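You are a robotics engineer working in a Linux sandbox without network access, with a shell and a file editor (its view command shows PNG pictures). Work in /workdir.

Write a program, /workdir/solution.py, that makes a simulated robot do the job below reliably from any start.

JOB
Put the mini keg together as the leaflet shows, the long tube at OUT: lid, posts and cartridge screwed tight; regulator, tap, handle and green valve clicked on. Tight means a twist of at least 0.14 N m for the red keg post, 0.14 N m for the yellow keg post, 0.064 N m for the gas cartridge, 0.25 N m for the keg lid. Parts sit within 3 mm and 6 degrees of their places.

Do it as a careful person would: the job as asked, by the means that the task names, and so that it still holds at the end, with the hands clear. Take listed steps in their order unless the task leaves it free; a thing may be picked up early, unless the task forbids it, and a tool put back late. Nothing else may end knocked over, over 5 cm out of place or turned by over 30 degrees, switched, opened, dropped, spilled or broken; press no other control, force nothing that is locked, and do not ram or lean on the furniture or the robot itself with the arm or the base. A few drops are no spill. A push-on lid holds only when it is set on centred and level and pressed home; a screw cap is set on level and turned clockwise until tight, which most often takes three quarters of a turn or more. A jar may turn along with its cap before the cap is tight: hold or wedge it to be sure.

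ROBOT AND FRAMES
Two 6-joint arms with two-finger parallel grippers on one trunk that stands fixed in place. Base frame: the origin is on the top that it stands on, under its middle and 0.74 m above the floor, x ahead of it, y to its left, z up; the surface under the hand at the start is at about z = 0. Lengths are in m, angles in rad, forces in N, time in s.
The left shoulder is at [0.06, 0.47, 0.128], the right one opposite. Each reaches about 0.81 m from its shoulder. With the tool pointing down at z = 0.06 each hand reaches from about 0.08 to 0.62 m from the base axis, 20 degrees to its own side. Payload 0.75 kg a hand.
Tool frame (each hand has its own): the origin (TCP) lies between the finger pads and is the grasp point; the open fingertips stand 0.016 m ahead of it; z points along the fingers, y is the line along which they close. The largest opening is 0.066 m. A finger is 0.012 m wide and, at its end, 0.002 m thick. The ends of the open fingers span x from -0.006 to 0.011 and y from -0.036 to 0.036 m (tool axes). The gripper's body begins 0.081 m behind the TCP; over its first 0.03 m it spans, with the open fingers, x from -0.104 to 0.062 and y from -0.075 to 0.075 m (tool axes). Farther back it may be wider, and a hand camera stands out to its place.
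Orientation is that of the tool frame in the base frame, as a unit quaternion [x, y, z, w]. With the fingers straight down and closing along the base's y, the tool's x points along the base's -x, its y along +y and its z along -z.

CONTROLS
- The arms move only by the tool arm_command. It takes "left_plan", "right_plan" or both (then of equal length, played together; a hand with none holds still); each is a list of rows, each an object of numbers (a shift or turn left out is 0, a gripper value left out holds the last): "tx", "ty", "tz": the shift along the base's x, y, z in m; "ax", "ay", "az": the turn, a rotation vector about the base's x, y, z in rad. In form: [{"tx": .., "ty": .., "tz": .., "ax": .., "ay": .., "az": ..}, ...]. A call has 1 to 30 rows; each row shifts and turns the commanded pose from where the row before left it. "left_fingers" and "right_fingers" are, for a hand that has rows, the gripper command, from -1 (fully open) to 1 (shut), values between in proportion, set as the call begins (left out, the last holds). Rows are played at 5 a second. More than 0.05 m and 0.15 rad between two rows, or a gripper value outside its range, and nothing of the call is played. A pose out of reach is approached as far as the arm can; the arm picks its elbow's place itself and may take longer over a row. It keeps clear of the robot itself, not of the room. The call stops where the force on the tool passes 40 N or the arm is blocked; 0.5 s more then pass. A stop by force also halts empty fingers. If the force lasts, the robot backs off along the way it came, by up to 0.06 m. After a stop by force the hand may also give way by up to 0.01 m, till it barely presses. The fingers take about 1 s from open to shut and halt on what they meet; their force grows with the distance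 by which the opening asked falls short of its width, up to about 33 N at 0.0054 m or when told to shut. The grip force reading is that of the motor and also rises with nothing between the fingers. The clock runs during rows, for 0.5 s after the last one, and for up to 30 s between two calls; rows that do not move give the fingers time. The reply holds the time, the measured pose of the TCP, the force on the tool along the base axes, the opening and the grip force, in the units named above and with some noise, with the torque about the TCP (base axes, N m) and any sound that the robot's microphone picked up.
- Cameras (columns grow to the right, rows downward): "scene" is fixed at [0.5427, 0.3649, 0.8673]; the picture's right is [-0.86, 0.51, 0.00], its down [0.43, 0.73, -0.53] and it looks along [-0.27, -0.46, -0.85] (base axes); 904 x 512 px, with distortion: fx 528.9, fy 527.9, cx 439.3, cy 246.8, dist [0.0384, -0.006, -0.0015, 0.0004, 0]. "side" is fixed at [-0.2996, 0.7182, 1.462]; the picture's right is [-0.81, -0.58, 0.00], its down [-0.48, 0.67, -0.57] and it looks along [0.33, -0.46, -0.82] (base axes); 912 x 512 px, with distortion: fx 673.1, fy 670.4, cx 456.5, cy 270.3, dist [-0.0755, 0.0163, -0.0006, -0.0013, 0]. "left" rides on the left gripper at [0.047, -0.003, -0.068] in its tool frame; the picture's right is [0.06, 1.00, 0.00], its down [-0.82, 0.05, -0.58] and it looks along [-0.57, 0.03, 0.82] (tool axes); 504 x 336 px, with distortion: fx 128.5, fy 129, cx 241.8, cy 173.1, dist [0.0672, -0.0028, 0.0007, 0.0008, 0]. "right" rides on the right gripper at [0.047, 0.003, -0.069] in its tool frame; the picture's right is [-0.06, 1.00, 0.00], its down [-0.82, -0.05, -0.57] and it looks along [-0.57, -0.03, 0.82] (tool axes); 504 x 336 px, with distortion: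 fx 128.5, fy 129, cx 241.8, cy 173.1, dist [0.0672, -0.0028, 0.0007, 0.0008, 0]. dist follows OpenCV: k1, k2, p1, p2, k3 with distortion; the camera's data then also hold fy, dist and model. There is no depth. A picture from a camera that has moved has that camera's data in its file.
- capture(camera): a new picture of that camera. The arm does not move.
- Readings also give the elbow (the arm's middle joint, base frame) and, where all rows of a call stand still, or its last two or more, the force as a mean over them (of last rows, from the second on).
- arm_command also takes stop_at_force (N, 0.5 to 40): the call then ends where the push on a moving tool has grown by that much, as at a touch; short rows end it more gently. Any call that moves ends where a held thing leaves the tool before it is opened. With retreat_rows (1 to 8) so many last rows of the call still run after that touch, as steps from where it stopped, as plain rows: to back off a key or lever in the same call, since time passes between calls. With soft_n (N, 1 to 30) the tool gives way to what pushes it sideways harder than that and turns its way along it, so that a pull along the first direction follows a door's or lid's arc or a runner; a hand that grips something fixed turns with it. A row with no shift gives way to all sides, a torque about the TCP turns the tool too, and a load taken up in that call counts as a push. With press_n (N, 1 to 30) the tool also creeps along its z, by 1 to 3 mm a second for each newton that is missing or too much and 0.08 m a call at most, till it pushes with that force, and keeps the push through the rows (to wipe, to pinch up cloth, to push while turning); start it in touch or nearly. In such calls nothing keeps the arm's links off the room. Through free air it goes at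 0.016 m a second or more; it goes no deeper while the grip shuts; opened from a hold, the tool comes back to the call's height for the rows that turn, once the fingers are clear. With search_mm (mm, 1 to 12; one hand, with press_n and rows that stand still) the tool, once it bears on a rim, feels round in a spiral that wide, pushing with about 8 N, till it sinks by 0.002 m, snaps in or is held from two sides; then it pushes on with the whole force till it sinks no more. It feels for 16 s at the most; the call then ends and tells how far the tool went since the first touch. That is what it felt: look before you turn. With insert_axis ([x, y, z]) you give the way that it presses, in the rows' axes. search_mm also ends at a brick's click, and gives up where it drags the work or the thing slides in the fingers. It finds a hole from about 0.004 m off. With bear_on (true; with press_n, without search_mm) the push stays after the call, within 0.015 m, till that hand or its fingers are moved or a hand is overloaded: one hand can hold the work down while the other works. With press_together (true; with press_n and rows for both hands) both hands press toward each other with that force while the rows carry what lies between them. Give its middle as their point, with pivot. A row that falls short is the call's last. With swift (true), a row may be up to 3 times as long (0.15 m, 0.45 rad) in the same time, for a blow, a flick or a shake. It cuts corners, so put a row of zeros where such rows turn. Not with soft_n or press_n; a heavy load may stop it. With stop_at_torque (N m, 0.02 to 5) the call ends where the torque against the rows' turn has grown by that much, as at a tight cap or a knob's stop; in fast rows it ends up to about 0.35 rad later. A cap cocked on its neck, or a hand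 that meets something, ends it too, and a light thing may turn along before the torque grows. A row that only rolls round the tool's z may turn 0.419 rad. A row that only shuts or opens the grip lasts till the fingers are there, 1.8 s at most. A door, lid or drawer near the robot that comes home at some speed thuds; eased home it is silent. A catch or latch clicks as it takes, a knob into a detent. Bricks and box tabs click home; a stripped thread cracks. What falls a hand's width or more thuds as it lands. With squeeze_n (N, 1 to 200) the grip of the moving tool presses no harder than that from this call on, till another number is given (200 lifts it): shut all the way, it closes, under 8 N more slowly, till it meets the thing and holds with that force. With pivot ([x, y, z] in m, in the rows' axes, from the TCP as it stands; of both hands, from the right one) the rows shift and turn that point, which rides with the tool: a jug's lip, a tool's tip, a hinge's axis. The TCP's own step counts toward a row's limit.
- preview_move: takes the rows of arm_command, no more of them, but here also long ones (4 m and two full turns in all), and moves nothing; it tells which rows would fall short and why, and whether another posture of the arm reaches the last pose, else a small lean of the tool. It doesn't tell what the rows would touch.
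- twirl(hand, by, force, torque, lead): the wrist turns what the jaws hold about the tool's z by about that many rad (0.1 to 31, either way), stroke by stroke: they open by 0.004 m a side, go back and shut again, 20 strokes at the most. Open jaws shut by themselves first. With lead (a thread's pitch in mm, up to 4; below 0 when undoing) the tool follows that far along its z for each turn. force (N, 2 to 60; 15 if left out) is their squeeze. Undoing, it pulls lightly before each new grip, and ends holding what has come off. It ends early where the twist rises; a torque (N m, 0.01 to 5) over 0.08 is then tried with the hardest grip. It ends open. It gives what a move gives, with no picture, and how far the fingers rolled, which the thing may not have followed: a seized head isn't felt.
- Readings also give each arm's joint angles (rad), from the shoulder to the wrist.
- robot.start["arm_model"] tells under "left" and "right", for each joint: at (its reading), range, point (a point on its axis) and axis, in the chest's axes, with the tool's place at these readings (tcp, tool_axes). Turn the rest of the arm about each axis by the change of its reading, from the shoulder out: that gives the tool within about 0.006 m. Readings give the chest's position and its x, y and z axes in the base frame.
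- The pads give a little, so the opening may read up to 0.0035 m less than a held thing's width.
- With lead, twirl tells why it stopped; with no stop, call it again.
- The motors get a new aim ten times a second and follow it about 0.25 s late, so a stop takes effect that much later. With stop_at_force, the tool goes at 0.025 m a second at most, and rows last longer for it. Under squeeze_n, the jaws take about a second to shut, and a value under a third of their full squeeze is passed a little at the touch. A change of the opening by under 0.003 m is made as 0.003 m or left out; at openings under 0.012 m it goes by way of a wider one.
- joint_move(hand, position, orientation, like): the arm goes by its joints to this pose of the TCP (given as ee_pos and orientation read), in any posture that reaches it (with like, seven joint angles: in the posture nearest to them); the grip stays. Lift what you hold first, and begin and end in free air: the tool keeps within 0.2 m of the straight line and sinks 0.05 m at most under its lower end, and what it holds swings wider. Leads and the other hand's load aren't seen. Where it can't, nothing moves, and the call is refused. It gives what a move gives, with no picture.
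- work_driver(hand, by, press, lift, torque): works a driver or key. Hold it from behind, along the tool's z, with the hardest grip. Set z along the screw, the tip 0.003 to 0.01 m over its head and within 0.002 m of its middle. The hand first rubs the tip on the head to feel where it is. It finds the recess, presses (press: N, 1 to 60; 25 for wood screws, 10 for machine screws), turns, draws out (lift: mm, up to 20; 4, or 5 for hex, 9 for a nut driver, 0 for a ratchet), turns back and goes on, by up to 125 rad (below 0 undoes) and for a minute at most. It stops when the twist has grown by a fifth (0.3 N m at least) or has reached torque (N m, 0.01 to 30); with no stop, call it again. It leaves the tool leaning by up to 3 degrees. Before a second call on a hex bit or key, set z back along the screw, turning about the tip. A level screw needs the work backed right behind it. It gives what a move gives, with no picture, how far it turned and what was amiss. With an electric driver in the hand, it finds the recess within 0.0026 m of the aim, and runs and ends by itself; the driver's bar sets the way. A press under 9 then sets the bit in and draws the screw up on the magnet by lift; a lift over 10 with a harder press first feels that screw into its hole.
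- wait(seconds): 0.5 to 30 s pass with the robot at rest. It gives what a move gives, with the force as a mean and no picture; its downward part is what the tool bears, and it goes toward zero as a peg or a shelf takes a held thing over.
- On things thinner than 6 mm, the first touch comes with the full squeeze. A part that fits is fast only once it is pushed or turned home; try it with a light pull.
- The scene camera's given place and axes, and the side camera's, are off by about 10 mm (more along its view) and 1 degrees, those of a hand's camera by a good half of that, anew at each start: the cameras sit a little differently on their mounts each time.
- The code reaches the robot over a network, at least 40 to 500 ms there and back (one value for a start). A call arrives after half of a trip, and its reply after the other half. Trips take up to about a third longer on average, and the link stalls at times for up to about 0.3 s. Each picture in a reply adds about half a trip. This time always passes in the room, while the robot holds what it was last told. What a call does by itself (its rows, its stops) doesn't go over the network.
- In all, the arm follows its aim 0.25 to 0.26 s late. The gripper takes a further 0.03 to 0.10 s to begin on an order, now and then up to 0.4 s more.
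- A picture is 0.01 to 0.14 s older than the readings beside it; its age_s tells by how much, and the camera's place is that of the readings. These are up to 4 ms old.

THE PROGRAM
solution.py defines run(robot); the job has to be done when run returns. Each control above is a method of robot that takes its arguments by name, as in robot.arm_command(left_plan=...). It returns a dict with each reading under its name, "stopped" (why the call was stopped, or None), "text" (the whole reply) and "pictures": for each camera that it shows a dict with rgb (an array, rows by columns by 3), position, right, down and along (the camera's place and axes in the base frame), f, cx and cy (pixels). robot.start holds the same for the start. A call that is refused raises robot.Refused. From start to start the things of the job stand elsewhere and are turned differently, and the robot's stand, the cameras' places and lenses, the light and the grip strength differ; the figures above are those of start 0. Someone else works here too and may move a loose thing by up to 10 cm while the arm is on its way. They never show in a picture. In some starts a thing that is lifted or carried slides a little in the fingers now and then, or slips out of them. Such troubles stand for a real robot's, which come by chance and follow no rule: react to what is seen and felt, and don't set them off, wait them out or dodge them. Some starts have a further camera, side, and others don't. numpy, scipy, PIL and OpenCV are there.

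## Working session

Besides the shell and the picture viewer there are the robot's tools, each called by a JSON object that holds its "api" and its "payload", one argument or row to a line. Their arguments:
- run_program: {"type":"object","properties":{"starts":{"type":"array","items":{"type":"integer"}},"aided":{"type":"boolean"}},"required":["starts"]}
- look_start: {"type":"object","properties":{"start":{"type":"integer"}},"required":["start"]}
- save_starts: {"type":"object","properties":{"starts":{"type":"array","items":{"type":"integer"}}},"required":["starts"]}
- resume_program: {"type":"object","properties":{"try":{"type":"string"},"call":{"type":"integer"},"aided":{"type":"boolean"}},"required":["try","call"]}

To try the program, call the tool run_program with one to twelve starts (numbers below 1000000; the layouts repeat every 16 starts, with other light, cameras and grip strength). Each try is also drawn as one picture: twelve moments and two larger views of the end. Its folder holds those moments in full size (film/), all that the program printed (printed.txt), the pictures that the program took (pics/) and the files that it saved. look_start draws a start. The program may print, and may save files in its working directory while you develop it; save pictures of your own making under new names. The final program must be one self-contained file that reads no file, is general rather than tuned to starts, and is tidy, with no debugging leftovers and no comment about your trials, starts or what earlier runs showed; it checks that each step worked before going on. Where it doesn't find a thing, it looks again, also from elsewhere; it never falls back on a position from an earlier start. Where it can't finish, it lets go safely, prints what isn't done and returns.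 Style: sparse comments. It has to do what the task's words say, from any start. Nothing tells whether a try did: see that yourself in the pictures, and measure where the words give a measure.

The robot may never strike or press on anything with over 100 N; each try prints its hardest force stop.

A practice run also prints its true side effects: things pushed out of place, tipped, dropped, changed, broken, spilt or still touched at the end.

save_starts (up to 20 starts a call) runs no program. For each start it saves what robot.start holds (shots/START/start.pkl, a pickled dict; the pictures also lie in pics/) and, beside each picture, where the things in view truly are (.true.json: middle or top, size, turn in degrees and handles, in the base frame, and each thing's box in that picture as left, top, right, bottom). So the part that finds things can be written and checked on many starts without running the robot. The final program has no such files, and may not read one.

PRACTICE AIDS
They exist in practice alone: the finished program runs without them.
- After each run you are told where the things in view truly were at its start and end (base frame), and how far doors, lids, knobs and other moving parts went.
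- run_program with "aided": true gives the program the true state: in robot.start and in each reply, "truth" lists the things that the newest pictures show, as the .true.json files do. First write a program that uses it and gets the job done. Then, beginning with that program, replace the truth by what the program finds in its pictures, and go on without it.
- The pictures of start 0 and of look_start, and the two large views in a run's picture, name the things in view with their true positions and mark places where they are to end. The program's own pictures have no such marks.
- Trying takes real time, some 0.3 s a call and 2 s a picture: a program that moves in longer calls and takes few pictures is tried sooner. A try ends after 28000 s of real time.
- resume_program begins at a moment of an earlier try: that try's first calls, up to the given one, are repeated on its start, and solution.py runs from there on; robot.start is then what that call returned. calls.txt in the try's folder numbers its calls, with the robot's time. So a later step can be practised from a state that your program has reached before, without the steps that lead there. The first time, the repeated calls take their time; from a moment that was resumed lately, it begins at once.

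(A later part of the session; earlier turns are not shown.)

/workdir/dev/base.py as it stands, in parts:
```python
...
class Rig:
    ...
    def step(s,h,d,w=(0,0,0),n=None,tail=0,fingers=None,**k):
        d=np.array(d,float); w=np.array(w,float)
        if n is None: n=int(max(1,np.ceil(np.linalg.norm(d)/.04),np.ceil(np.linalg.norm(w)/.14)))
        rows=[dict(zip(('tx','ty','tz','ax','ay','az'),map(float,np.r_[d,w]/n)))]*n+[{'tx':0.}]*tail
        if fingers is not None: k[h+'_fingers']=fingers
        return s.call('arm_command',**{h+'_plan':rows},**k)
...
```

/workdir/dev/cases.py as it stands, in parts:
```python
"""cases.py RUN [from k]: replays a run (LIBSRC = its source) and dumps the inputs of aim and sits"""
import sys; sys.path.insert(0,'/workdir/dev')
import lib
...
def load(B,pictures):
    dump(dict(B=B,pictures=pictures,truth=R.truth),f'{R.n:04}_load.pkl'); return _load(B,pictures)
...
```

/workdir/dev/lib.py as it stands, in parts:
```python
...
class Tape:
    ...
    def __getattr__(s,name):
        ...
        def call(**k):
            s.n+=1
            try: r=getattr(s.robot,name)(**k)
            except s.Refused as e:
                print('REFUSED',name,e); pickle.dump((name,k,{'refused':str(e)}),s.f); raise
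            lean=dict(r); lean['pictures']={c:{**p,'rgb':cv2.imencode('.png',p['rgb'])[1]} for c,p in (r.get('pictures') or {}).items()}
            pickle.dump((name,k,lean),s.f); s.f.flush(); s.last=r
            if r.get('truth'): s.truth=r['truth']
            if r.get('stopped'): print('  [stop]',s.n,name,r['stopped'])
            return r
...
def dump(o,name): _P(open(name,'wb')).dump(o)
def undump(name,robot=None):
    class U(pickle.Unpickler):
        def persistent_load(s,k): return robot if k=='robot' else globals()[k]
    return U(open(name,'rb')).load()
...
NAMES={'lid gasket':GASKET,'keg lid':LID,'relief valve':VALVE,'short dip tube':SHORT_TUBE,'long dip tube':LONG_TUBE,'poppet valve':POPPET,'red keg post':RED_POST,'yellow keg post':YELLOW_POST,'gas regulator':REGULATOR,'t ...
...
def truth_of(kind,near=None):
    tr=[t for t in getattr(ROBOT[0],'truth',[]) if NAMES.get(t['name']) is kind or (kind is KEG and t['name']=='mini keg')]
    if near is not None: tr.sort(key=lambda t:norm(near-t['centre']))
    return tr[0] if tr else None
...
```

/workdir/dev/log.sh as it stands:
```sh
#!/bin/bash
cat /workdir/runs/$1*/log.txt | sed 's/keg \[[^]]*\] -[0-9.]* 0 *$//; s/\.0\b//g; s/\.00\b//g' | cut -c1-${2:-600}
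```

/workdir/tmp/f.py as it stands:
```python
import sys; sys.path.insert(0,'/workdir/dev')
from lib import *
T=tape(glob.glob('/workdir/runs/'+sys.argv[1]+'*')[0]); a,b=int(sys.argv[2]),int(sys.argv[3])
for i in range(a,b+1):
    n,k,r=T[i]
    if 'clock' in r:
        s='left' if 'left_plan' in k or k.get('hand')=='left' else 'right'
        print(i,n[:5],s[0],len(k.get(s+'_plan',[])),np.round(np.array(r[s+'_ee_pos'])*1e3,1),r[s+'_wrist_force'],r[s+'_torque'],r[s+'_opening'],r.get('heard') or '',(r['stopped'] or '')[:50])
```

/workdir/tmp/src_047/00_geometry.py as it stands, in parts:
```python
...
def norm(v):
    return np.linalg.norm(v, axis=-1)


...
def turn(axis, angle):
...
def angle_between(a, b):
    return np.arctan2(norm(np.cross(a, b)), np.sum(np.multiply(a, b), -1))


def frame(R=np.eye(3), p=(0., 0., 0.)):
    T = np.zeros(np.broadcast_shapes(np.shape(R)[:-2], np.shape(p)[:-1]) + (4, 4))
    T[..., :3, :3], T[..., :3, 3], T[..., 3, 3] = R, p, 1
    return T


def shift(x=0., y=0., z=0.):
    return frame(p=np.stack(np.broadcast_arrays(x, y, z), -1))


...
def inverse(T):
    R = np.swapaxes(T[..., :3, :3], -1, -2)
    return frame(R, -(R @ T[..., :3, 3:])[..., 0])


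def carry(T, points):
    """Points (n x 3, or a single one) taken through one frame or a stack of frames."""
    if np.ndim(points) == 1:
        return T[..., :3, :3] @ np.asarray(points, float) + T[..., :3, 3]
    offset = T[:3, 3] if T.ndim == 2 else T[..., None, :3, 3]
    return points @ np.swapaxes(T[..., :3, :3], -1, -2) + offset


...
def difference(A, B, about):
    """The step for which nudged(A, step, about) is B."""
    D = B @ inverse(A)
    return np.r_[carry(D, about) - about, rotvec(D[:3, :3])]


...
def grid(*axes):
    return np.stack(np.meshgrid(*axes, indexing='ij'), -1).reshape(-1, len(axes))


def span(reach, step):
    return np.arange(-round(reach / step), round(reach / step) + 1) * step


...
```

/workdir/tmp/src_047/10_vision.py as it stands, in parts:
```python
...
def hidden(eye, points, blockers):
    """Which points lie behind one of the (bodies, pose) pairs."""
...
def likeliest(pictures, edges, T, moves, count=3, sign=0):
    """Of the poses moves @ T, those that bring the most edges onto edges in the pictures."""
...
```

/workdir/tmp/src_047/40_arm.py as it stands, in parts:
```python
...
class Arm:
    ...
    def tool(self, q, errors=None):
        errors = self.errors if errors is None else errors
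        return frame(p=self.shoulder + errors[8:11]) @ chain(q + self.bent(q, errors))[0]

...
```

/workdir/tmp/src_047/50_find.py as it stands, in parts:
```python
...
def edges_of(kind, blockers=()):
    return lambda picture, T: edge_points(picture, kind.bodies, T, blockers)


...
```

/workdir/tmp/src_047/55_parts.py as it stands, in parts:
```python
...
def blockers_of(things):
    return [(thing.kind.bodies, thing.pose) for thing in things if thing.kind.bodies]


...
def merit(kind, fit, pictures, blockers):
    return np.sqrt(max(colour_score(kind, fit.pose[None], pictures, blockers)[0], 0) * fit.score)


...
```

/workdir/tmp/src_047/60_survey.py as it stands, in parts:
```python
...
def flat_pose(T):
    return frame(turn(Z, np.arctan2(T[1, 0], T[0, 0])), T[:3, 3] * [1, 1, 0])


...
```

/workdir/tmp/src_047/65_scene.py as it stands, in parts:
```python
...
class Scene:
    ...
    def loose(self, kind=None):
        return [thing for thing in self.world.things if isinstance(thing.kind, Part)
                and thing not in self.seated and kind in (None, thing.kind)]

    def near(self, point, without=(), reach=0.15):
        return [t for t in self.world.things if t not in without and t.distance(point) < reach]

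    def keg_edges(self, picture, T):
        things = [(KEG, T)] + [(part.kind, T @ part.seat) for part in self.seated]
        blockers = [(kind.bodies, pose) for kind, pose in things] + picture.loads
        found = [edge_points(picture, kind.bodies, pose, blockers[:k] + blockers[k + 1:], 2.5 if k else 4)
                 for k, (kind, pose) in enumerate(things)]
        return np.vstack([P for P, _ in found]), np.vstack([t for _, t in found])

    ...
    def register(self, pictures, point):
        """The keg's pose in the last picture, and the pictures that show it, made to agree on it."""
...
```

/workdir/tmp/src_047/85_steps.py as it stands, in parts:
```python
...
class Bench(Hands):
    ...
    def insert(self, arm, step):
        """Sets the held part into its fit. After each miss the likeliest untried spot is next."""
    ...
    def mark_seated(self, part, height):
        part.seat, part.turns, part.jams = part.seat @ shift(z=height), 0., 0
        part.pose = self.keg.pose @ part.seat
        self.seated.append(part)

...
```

```bash
cd /workdir && cat > tmp/c1.py <<'E'
import sys; sys.path.insert(0,'/workdir/dev')
from lib import *
import lib; lib.note=lambda *a:None
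rows=[]
for d in sorted(glob.glob('tmp/cases/047*')):
    grip0=None
    for f in sorted(glob.glob(d+'/*_load.pkl')):
        S=undump(f); B=S['B']; P=S['pictures']; arm=P[-1].arm; plan=arm.plan; kind=arm.load.kind; tool=P[-1].tool
        key=(kind.name,plan.origin.tobytes())
        if grip0 is None or grip0[0]!=key: grip0=(key,plan.grip)
        if len(P)<2: continue
        tk=[t for t in S['truth'] if t['name']=='mini keg']; tp=[t for t in S['truth'] if NAMES.get(t['name']) is kind]
        if not tk or not tp: continue
        T=tool@grip0[1]; tp=min(tp,key=lambda t:norm(carry(T,kind.middle)-t['centre']))
        keg=Fit([P[-1]],B.keg_edges,B.keg.pose,arm.load.seat[:3,3],KEG_DOUBT,(3,2,1.5)).pose
        true=np.array(tp['centre'])-np.array(tk[0]['centre'])*[1,1,0]
        true=turn(Z,-tk[0]['yaw']*DEG)@true
        edges=edges_of(kind,blockers_of(B.near(T[:3,3],[arm.load],0.03))); axes=T[:3,:3]@plan.axes; about=carry(grip0[1],plan.point)
        fit=Fit(P,edges,T,plan.point,np.sqrt(HELD_DOUBT*SLID_DOUBT),(2.5,2,1.5),axes,(0.1*MM,0.001))
        x,z,tilt=grid(span(9,1.5)*MM,span(9,1.5)*MM,span(24,3)*DEG).T
        moves=tool@shift(x,0,z)@frame(turn(Y,tilt),about)@frame(p=-about)@inverse(tool)
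        slid=max((Fit(P,edges,T,plan.point,SLID_DOUBT,(2,1.5,1.5),axes,start=s) for s in likeliest(P,edges,T,moves)),key=lambda f:f.score)
        seat=arm.load.seat[:3,3]
        def err(X):
            c=carry(X,(kind.skin.min(0)+kind.skin.max(0))/2)
            return np.r_[(inverse(flat_pose(keg))[:3,:3]@(c-carry(keg,seat))+seat-true)*1e3, angle_between(X[:3,2],UP)/DEG-tp['tilt']]
        rows.append((f[10:26],kind.name,err(T),err(fit.pose),err(slid.pose),fit.score,slid.score,difference(grip0[1],inverse(tool)@slid.pose,about)))
pickle.dump(rows,open('tmp/c1.pkl','wb'))
E
python tmp/c1.py; cat > tmp/c2.py <<'E'
import pickle,numpy as np
np.set_printoptions(precision=1,suppress=True,linewidth=200,sign=' ',floatmode='fixed')
rows=pickle.load(open('tmp/c1.pkl','rb'))
for k in dict.fromkeys(r[1] for r in rows):
    R=[r for r in rows if r[1]==k]
    print(f'{k:12}',len(R),*[f'| med {np.median([r[i] for r in R],0)} mad {1.5*np.median(np.abs([r[i] for r in R]-np.median([r[i] for r in R],0)),0)}' for i in (2,3)])
for r in rows:
    if r[6]-r[5]>0.08: print(r[0][4:],r[1],r[2],r[3],r[4],f'{r[5]:.2f} {r[6]:.2f}',r[7][[0,2,4]]*1e3)
E
python tmp/c2.py
```

```text
gasket       12 | med [-0.2  0.3  0.1 -0.3] mad [ 0.5  0.8  0.6  0.3] | med [-0.1 -0.0  0.9 -0.2] mad [ 0.5  0.9  0.3  0.4]
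lid          30 | med [-0.7  0.4  1.2  0.9] mad [ 1.1  0.4  0.8  1.0] | med [-0.5  0.2  1.5  0.1] mad [ 0.5  0.5  0.5  0.7]
green valve  12 | med [ 0.3 -1.0  1.1 -0.2] mad [ 2.3  2.2  0.5  0.6] | med [ 0.3 -0.3  2.1 -0.3] mad [ 0.8  0.6  0.6  1.0]
short tube   12 | med [ 0.7  0.5  0.3  0.0] mad [ 0.7  0.8  0.6  0.5] | med [ 0.2 -0.0  1.3  0.2] mad [ 0.9  0.6  0.5  1.0]
long tube    14 | med [ 1.1 -0.3 -0.0 -0.1] mad [ 0.8  0.9  1.4  0.6] | med [-0.1 -0.7  0.1  0.4] mad [ 1.5  0.8  1.4  0.7]
poppet       43 | med [-0.9 -0.1  2.6 -0.5] mad [ 0.4  0.9  1.7  0.6] | med [-0.6  0.1  2.5 -0.3] mad [ 0.7  1.0  0.8  1.1]
yellow post  18 | med [-0.2 -0.4  1.2  0.1] mad [ 1.3  0.9  0.7  0.7] | med [ 0.0 -0.0  1.4  0.7] mad [ 0.9  0.9  0.3  1.0]
regulator    11 | med [-0.1 -0.1  0.9  0.0] mad [ 0.5  0.4  0.1  0.3] | med [ 0.4 -0.1  1.0 -1.3] mad [ 0.7  0.5  0.3  1.8]
tap          13 | med [-2.3 -2.5 -2.2 -4.3] mad [ 0.5  0.6  0.7  1.8] | med [-2.1 -1.9 -1.6 -4.1] mad [ 0.9  0.7  1.2  2.8]
handle       13 | med [ 0.6  0.3  1.7 -0.4] mad [ 1.0  1.0  0.9  0.7] | med [-0.4  0.5  1.4  0.1] mad [ 2.0  0.9  0.7  0.8]
red post     8 | med [ 0.1  0.3  2.2  0.2] mad [ 0.6  0.4  0.4  0.6] | med [ 0.2  0.2  1.9  0.3] mad [ 0.8  0.5  0.2  2.6]
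cartridge    7 | med [ 1.1  1.5  1.0  0.1] mad [ 0.8  1.0  0.6  0.6] | med [ 1.2  0.0  1.0  0.2] mad [ 0.9  0.2  0.4  0.5]
start60/0599 poppet [-1.0  0.5  1.4 -0.1] [-0.3  0.2  2.5 -0.4] [-7.4  4.1 -8.1 -1.2] 0.28 0.38 [  -6.4   10.0 -116.8]
start60/1000 tap [-2.2 -1.7 -2.7 -2.3] [-2.1 -1.8 -4.1 -2.2] [ 2.7  0.1 -0.1 -2.2] 0.16 0.37 [ 0.5 -4.9 -3.2]
start60/1003 tap [-3.4 -1.3 -3.1 -1.1] [-4.5 -1.4 -2.8 -1.2] [ 0.3 -0.0 -1.5 -0.5] 0.14 0.35 [ 1.0 -4.9 31.7]
start60/1016 tap [-2.5 -0.9 -2.7 -2.0] [-2.0 -0.3 -2.4 -0.4] [ 1.1  0.6 -0.3 -0.0] 0.20 0.45 [ 0.5 -5.2 70.4]
start60/1029 tap [-2.3 -0.8 -2.2 -0.3] [-1.6 -0.2 -1.8  0.3] [ 2.1  0.8 -0.7 -2.0] 0.19 0.45 [ 1.2 -5.8 90.5]
start61/0348 green valve [ 0.3  1.1  1.6  1.6] [-0.0 -0.3  2.8 -0.9] [-0.1 -0.4  2.9 -1.7] 0.60 0.73 [-0.4 -1.7 60.4]
start61/0468 poppet [-1.8  1.6  0.4 -0.1] [-2.2  1.8  0.7 -0.8] [ 3.7 -1.7 -1.3  0.1] 0.26 0.43 [ 6.6 -0.7  2.4]
start61/0535 poppet [-0.2 -0.4  1.5 -0.0] [-1.0  0.1  1.6 -0.8] [-2.6  1.0 -1.1  0.3] 0.27 0.39 [-2.1  3.2  4.9]
start61/0719 yellow post [-1.2 -2.1 -0.3  0.2] [-0.8 -1.2  1.0 -1.3] [-0.3 -0.4  2.5 -2.8] 0.52 0.65 [ 1.5 -2.8 53.0]
start61/0996 tap [-4.2 -3.0 -3.1 -6.5] [-4.2 -3.3 -3.1 -6.5] [ 1.2 -1.0 -2.0 -4.9] 0.13 0.28 [ 2.3 -6.0 32.5]
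start61/0999 tap [-3.5 -3.6 -3.4 -4.3] [-3.7 -3.7 -1.6 -4.8] [ 3.2 -1.6  1.5  3.4] 0.15 0.29 [  -1.2   -6.8 -141.5]
start61/1014 tap [-1.9 -2.7 -2.4 -6.5] [-0.2 -1.9 -1.8 -5.1] [ 2.2 -1.2 -0.2 -4.5] 0.19 0.37 [ 0.4 -5.4 60.1]
start62/0294 lid [-1.4  0.4  2.3  0.2] [-0.7 -0.3  3.0  0.8] [-0.4 -0.1  1.6  0.4] 0.40 0.48 [  1.3   0.4  44.0]
start62/0310 lid [-1.9  0.5  2.6  0.6] [-1.1 -0.1  3.2  0.8] [-0.7 -0.3  2.8  2.2] 0.40 0.50 [  1.4  -0.6 -28.3]
start62/0484 short tube [ 2.6  2.6 -1.0  0.7] [ 2.7  2.7 -0.3  0.2] [-0.1  0.7  1.3  0.9] 0.27 0.49 [ 0.8 -3.2 53.2]
start62/0487 short tube [ 1.9  3.4 -0.6  0.9] [ 2.7  3.9  0.3  1.6] [-1.0  1.3  1.4 -2.4] 0.26 0.43 [ 1.0 -3.1 58.0]
start62/0584 poppet [-0.9  0.7  3.7 -0.6] [-0.4  0.9  2.7 -0.2] [ 3.1  3.0  0.3  4.1] 0.30 0.38 [-2.5  5.4 94.2]
start62/0704 poppet [  -1.3    0.8    1.6 -178.1] [  -0.0    0.4    2.0 -178.5] [   3.2   -0.4   -1.8 -174.0] 0.34 0.45 [  2.8   4.8 -71.7]
start62/0720 poppet [  -0.6    0.6    0.7 -170.2] [  -0.8    0.6    1.6 -170.7] [   0.3    0.2   -0.3 -166.3] 0.26 0.44 [  0.8   1.3  67.5]
start62/0841 poppet [-0.8 -0.3  5.5 -0.1] [-1.4 -0.1  7.5  0.3] [-1.9  0.0  5.2  2.7] 0.54 0.63 [  0.7   0.7  75.5]
start62/1050 yellow post [ 1.3  1.1  2.1 -0.3] [ 1.1  0.7  1.6  0.7] [ 0.7  0.0  1.4  1.6] 0.48 0.57 [  0.3   1.7  57.3]
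start62/1265 tap [-3.1 -2.8 -2.1 -5.5] [-1.5 -2.6 -1.6 -4.6] [ 1.1 -2.0  1.8  1.9] 0.14 0.26 [  -1.7   -4.0 -135.2]
start62/1281 tap [-1.4 -2.4 -1.6 -3.9] [-2.4 -2.4 -1.5 -7.8] [-4.2 -2.5  2.2 -8.8] 0.19 0.33 [ -4.2   0.3 -99.4]
start63/0231 lid [ 0.0  0.4  1.6  0.2] [ 0.2  0.2  1.9  0.1] [ 1.1  0.1  2.0  1.4] 0.41 0.49 [  1.0  -0.5 -27.6]
start63/0488 green valve [-0.9 -1.6  1.4 -0.4] [-0.1 -0.3  2.5 -0.5] [ 0.2 -0.2  2.7  0.8] 0.40 0.56 [  0.3  -2.1 -23.3]
start63/0491 green valve [ 0.1 -2.2  1.0 -0.2] [ 0.0 -2.2  0.1 -0.6] [ 0.9 -0.9  2.1  0.7] 0.53 0.66 [ 0.1 -1.9 15.7]
start63/0529 short tube [ 0.5 -0.1 -0.1 -0.1] [-0.7 -0.9  0.9  1.7] [-1.0 -1.1  1.7  0.3] 0.49 0.59 [ 0.8 -2.3 15.8]
start63/0549 short tube [ 1.6  0.8  0.2 -2.5] [ 0.8  0.1  1.5 -0.6] [ 4.3  2.0 -1.5 -0.2] 0.33 0.47 [-2.8  2.9 42.4]
start63/0662 poppet [-1.6 -0.4  3.9 -0.8] [-0.6 -0.1  3.1 -0.3] [ 0.6  0.3  2.5  3.0] 0.31 0.48 [-0.8  2.8 66.2]
start63/0665 poppet [-1.8 -0.6  4.0  0.4] [-0.5 -0.2  3.1  1.0] [-0.1 -0.1  2.4  1.5] 0.31 0.41 [ -0.2   2.7 137.6]
start63/0680 poppet [ 0.2 -0.6  3.2  0.0] [-0.1 -0.6  2.6 -0.6] [ 5.5  0.8  0.8  1.5] 0.32 0.41 [ -2.1   5.9 131.7]
```

```bash
cd /workdir && cat > tmp/c3.py <<'E'
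import sys; sys.path.insert(0,'/workdir/dev')
from lib import *
import lib,copy; lib.note=lambda *a:None
def judge(B,part,step,pictures):
    kind=part.kind
    keg,pictures=B.register(pictures,part.seat[:3,3])
    T=keg@part.seat@shift(z=step.rest)
    blockers=blockers_of(B.near(T[:3,3],[part],0.05))
    fit=Fit(pictures,edges_of(kind,blockers),T,kind.middle,SEAT_DOUBT,(2,1.5),slack=VIEW_SLACK)
    score=merit(kind,fit,pictures,blockers)
    def covered(p,X):
        P,t=B.keg_edges(p,X); keep=hidden(p.eye,P,[(kind.bodies,T)]); return P[keep],t[keep]
    bare=Fit(pictures,covered,keg,T[:3,3]*0+part.seat[:3,3],SEAT_DOUBT/3,(1.5,))
    return score,fit.score,bare.score*(bare.count+5)/max(bare.count,1),bare.count,len(pictures)
out={}
for d in sorted(glob.glob('tmp/cases/04[7-9]*')+glob.glob('tmp/cases/05*')):
    for f in sorted(glob.glob(d+'/*_sits.pkl')):
        S=undump(f); B=S['B']; part=S['part']; step=STEPS[S['k']]
        tk=[t for t in S['truth'] if t['name']=='mini keg'][0]
        want=np.array(tk['centre'])*[1,1,0]+turn(Z,tk['yaw']*DEG)@carry(part.seat@shift(z=step.rest),(part.kind.skin.min(0)+part.kind.skin.max(0))/2)
        ok=any(NAMES.get(t['name']) is part.kind and norm(t['centre']-want)<0.005 for t in S['truth'])
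        out.setdefault((part.kind.name,ok),[]).append(judge(B,part,step,S['pictures']))
        if not ok: continue
        nxt={0:1,1:2,3:5,4:6,5:7,6:8,7:9,8:10,9:11,10:12}.get(S['k'])
        if nxt:
            S=undump(f); B=S['B']; B.mark_seated(S['part'],0); st=STEPS[nxt]; p=B.loose(st.kind)
            if p:
                p[0].seat=st.seat; out.setdefault((st.kind.name,'absent'),[]).append(judge(B,p[0],st,S['pictures']))
for k in sorted(out,key=str): print(k,'  '.join(f'{a:.2f}/{c:.2f}({n})'+('*' if m!=2 else '') for a,b,c,n,m in out[k]))
E
python tmp/c3.py
```

```text
('cartridge', 'absent') 0.06/0.51(93)  0.04/0.67(89)*  0.00/0.54(62)  0.09/0.51(105)
('cartridge', True) 0.77/0.00(0)*  0.76/0.01(27)  0.72/0.12(36)  0.83/0.10(11)*
('gasket', True) 0.73/0.08(6)  0.75/0.08(6)  0.72/0.03(6)  0.75/0.03(6)
('green valve', 'absent') 0.00/0.27(31)  0.00/0.23(32)  0.00/0.15(39)  0.00/0.24(39)
('green valve', True) 0.84/0.04(34)  0.80/0.06(32)  0.75/0.03(38)  0.79/0.15(25)
('handle', 'absent') 0.03/0.33(45)  0.05/0.44(46)  0.13/0.41(78)  0.16/0.43(53)
('handle', True) 0.73/0.04(60)  0.79/0.03(36)  0.64/0.02(52)  0.79/0.01(67)
('lid', 'absent') 0.32/0.55(222)  0.28/0.57(192)  0.28/0.55(212)  0.31/0.58(214)
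('lid', True) 0.56/0.14(205)  0.63/0.13(198)  0.60/0.10(212)  0.50/0.10(207)
('long tube', True) 0.37/0.31(24)  0.40/0.42(26)  0.41/0.34(24)  0.37/0.34(26)
('poppet', 'absent') 0.21/0.27(30)  0.15/0.48(33)  0.16/0.36(27)  0.12/0.37(39)  0.14/0.20(26)  0.19/0.49(36)  0.12/0.41(26)  0.10/0.41(39)
('poppet', False) 0.11/0.35(24)  0.25/0.49(34)*  0.10/0.41(33)  0.17/0.49(35)*  0.21/0.54(15)
('poppet', True) 0.38/0.20(37)  0.46/0.27(26)  0.40/0.32(26)  0.36/0.29(27)  0.43/0.29(36)
('red post', 'absent') 0.07/0.40(163)  0.00/0.33(149)
('red post', True) 0.62/0.06(85)*  0.69/0.09(134)  0.61/0.10(163)  0.11/0.24(50)*  0.67/0.08(156)*
('regulator', 'absent') 0.00/0.46(45)*  0.00/0.36(159)  0.00/0.31(182)  0.00/0.64(24)*  0.00/0.43(285)*
('regulator', True) 0.46/0.14(218)  0.45/0.14(125)*  0.44/0.22(236)  0.45/0.14(195)
('short tube', True) 0.32/0.20(26)  0.37/0.26(26)  0.27/0.17(25)  0.31/0.21(26)
('tap', 'absent') 0.13/0.44(130)  0.07/0.37(158)  0.14/0.40(113)  0.20/0.42(165)
('tap', True) 0.45/0.21(206)  0.53/0.20(170)  0.40/0.18(227)  0.42/0.19(201)
('yellow post', 'absent') 0.00/0.44(125)  0.00/0.48(124)  0.00/0.39(161)
('yellow post', True) 0.71/0.08(159)  0.68/0.17(137)  0.63/0.14(143)  0.63/0.18(138)
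```

```bash
cd /workdir && for s in 60 61 62 63; do bash dev/log.sh 047_start$s 400 | grep -E "stroke.*True" | awk '{n=NF; s=""; for(i=(n-11>3?n-11:3);i<=n;i++) s=s" "$i; print $1,s}'; done; for s in 60 61 62 63; do bash dev/log.sh 047_start$s 400 | grep -E "stroke (left|right)" | tr '\n' ';'; echo; done; sed -n 119,178p src/55_parts.py
```

```text
350  6/6 3/6 5/6 7/6 5/6 3/5 S51/1 63/-1 51.70 turns 2.06 True
749  3/6 1/11 3/7 2/4 0/4 4/4 14/5 27/1 15.80 turns 2.98 True
900  4/3 1/7 2/9 2/2 2/2 12/6 19/8 28/5 15.50 turns 3.06 True
1152  1/10 4/6 2/2 0/4 5/7 7/7 13/10 16/6 16.80 turns 3.06 True
310  8/4 5/3 6/5 6/4 5/10 1/3 46/3 72/9 52.90 turns 2.06 True
690  3/1 5/5 5/4 2/3 3/2 5/10 18/2 28/0 15.70 turns 3.02 True
843  4/-6 4/-6 3/-6 1/-4 8/-0 12/-1 19/-1 43/-0 15.70 turns 3.10 True
1194  S18/6 16.50 turns 3.03 True
386  7/5 5/5 3/7 5/12 9/5 6/10 S66/0 51.80 turns 2.03 True
1016  28/12 16.60 turns 3.04 True
1158  3/4 3/3 5/4 1/5 4/6 11/4 25/7 46/9 15.80 turns 3.06 True
1471  17/10 16.60 turns 3.04 True
464  5/7 6/8 9/13 -2/7 6/8 35/11 46/7 73/7 52.70 turns 2.14 True
830  7/6 1/1 8/2 5/10 4/11 3/3 13/8 27/7 16.70 turns 3.01 True
957  4/-0 5/3 3/0 15/3 26/4 18/2 17/-0 36/0 15.80 turns 3.14 True
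1191  1/10 0/7 1/1 3/2 2/1 4/4 12/4 16/0 16.60 turns 3.02 True
 292 stroke right 1.50 285 0; 668 stroke right 1.49 300 0; 817 stroke right 1.43 300 0;1074 stroke right 1.98 300 0;
 251 stroke right 1.44 300 0; 610 stroke right 1.97 300 0; 759 stroke right 1.44 300 0;1081 stroke right 5.08 135 5;
 328 stroke right 1.44 300 0; 892 stroke right 5.48 120 10;1075 stroke right 1.46 300 0;1343 stroke right 7.14 120 20;
 402 stroke right 1.51 285 0; 753 stroke right 1.51 285 0; 872 stroke right 1.44 300 0;1109 stroke right 1.77 300 0;
class Guess(Thing):
    """A part's likeliest pose near a place, for one way of resting."""

    def __init__(self, kind, rest, place, pictures, blockers, odds=1.):
        upright = kind.round and abs(rest[2, 2]) > 0.95
        reach = 0.004 if kind.round else 0.01
        x, y, yaw = grid(span(reach, reach / 2), span(reach, reach / 2),
                         [0] if upright else np.arange(24) * 15 * DEG).T
        poses = frame(p=place) @ shift(x, y) @ spin(yaw) @ rest
        views = best_views(pictures, place + UP * carry(rest, kind.skin)[:, 2].max(), blockers, 4)
        self.kind, self.pose, self.score = kind, poses[0], 0.
        if not views:
            return
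        colours = colour_score(kind, poses, views[:3], blockers)
        starts = [colours.argmax(), (colours - (np.cos(yaw - yaw[colours.argmax()]) > 0)).argmax()]
        for k in starts[:1 if upright else 2] if colours.max() > 0.15 else ():
            fit = fit_resting(kind, poses[k], views, blockers, tilt=0.004 if upright else 0.03)
            score = merit(kind, fit, views, blockers) * (1 - 0.25 / len(views) ** 2) * odds
            if score > self.score:
                self.pose, self.score = fit.pose, score


def guesses_for(kind, ground, known, count=4):
    blockers = blockers_of(known)
    colour, points, _ = max((c for c in kind.coats if c[0] != 'mirror'), key=lambda c: len(c[1]))
    holes = [hole for thing in known if kind in thing.kind.holds for hole in carry(thing.pose, thing.kind.holes)]
    found = [Guess(kind, np.eye(4), hole, ground.pictures, blockers) for hole in holes if ground.covers(hole)]
    charts, cells = {}, grid(ground.xs, ground.ys, [ground.level + 0.008]).reshape(len(ground.xs), -1, 3)
    free = np.min([thing.distance(cells) for thing in known], axis=0) > 0
    for rest, odds in zip(kind.rests, kind.odds):
        P = carry(rest, points)
        height = round(np.percentile(P[:, 2], 75) / 0.004) * 0.004
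        if height not in charts:
            charts[height] = ground.chart(height, lambda tint: likeness(colour, tint))
        r = norm(P[:, :2] - P[:, :2].mean(0)) / CELL
        inner, outer = (r.min(), r.max()) if kind is GASKET else (0, np.percentile(r, 70))
        score = disc_mean(charts[height], inner, outer) - disc_mean(charts[height], r.max() + 1, r.max() + 4)
        found += [Guess(kind, rest, place, ground.pictures, blockers, odds)
                  for place in ground.places(score * free, count + 2 * (colour == 'steel'), 0.015)]
    return found


def overlap(a, b):
    """Whether two things would lie in each other."""
    core = carry(a.pose, np.linspace(0.15, 0.85, 5)[:, None] * 2 * a.kind.middle)
    return a.kind is not GASKET and b.distance(core).min() < 2 * MM


def find_parts(kinds, ground, known, least=0.3):
    """The best fitting parts, as many of each kind as kinds holds, each in a place of its own."""
    wanted, found = list(kinds), []
    guesses = sum((guesses_for(kind, ground, known) for kind in dict.fromkeys(kinds)), [])
    for guess in sorted(guesses, key=lambda guess: -guess.score):
        others = found + [thing for thing in known if not len(thing.kind.holes)]
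        if guess.score > least and guess.kind in wanted and not any(
                overlap(guess, other) or other in found and overlap(other, guess) for other in others):
            wanted.remove(guess.kind)
            found.append(guess)
    return found
```

```bash
cd /workdir && bash dev/log.sh 047_start62 400 | awk '($1>=892 && $1<=1017) || ($1>=1343 && $1<=1472)' | grep stroke; bash dev/log.sh 047_start61 400 | awk '($1>=1081 && $1<=1195)' | grep stroke; python tmp/f.py 047_start62 1463 1470
```

```text
 892 stroke right 5.48 120 10
 911 stroke 7/11 4/12 2/1 10/0 7/2 15.80 turns 0.33 False
 923 stroke 8/12 3/6 5/3 8/1 4/8 16.60 turns 0.67 False
 934 stroke 4/12 2/6 1/3 7/4 4/3 16.80 turns 1 False
 945 stroke 3/10 -1/12 3/4 4/5 6/3 15.60 turns 1.33 False
 956 stroke 1/9 4/7 3/0 9/0 10/2 16.60 turns 1.67 False
 969 stroke 6/12 7/9 7/3 5/3 9/4 16.80 turns 2 False
 982 stroke 6/12 2/11 7/4 3/2 6/8 15.80 turns 2.33 False
 994 stroke 5/13 0/12 2/4 5/2 7/4 16.60 turns 2.67 False
1007 stroke 5/12 1/9 4/4 1/4 11/6 9/6 13/4 15.60 turns 3 False
1016 stroke 28/12 16.60 turns 3.04 True
1343 stroke right 7.14 120 20
1360 stroke 1/12 2/9 2/2 5/2 4/2 16.80 turns 0.33 False
1372 stroke 6/10 1/9 7/1 4/1 7/0 16.80 turns 0.67 False
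1384 stroke 8/10 2/10 4/2 5/1 8/2 16.80 turns 1 False
1397 stroke 10/11 7/9 6/2 7/2 3/1 16.80 turns 1.33 False
1410 stroke 4/10 2/11 5/3 6/2 3/1 16.80 turns 1.67 False
1423 stroke 8/11 6/11 4/2 6/2 5/1 16.80 turns 2 False
1434 stroke 5/12 4/11 6/4 4/3 8/1 16.80 turns 2.33 False
1447 stroke 9/11 0/7 3/2 4/1 4/2 16.80 turns 2.67 False
1462 stroke 7/12 5/12 0/2 3/3 8/2 6/2 10/2 16.60 turns 3 False
1471 stroke 17/10 16.60 turns 3.04 True
1081 stroke right 5.08 135 5
1099 stroke 4/12 0/10 4/-0 5/0 4/-0 16.50 turns 0.38 False
1110 stroke 8/9 7/11 6/-0 3/-0 2/0 16.80 turns 0.75 False
1121 stroke 2/12 3/11 2/-0 2/1 4/-0 16.50 turns 1.12 False
1134 stroke 0/11 1/4 5/4 5/-1 4/3 16.80 turns 1.50 False
1146 stroke 8/10 4/5 4/-0 2/-4 5/-5 16.50 turns 1.87 False
1159 stroke 3/7 3/5 4/-0 1/0 5/-3 16.80 turns 2.25 False
1170 stroke 3/4 0/9 2/3 6/0 6/1 16.50 turns 2.62 False
1186 stroke 3/10 3/6 -2/-0 -1/-1 5/-1 1/4 9/-1 11/-1 16.80 turns 3 False
1194 stroke S18/6 16.50 turns 3.03 True
1463 arm_c r 2 [358.5  -4.7 200.8] [-5.6, -8.1, -6.4] [0.1, -0.03, -0.07] 0.0166  
1464 arm_c r 1 [359.6  -3.7 204.8] [-2.1, -5.8, -1.6] [0.09, 0.04, 0.06] 0.0317  
1465 arm_c r 18 [368.3  -7.7 201.2] [-6.2, -7.0, -2.9] [0.03, -0.08, -0.08] 0.0317  
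1467 arm_c r 2 [365.5  -8.3 198.9] [-3.6, -5.3, -2.1] [0.01, -0.05, -0.04] 0.0317  
1468 arm_c r 2 [365.4  -8.3 198.6] [1.6, 2.0, 1.1] [-0.11, -0.06, -0.02] 0.0317  
1469 arm_c r 2 [364.9  -9.  197.2] [0.2, 1.0, 0.7] [0.03, -0.15, -0.03] 0.0317  
1470 arm_c r 1 [364.4  -9.3 197.2] [-1.5, -1.8, -0.8] [0.06, -0.13, -0.05] 0.0166  
```

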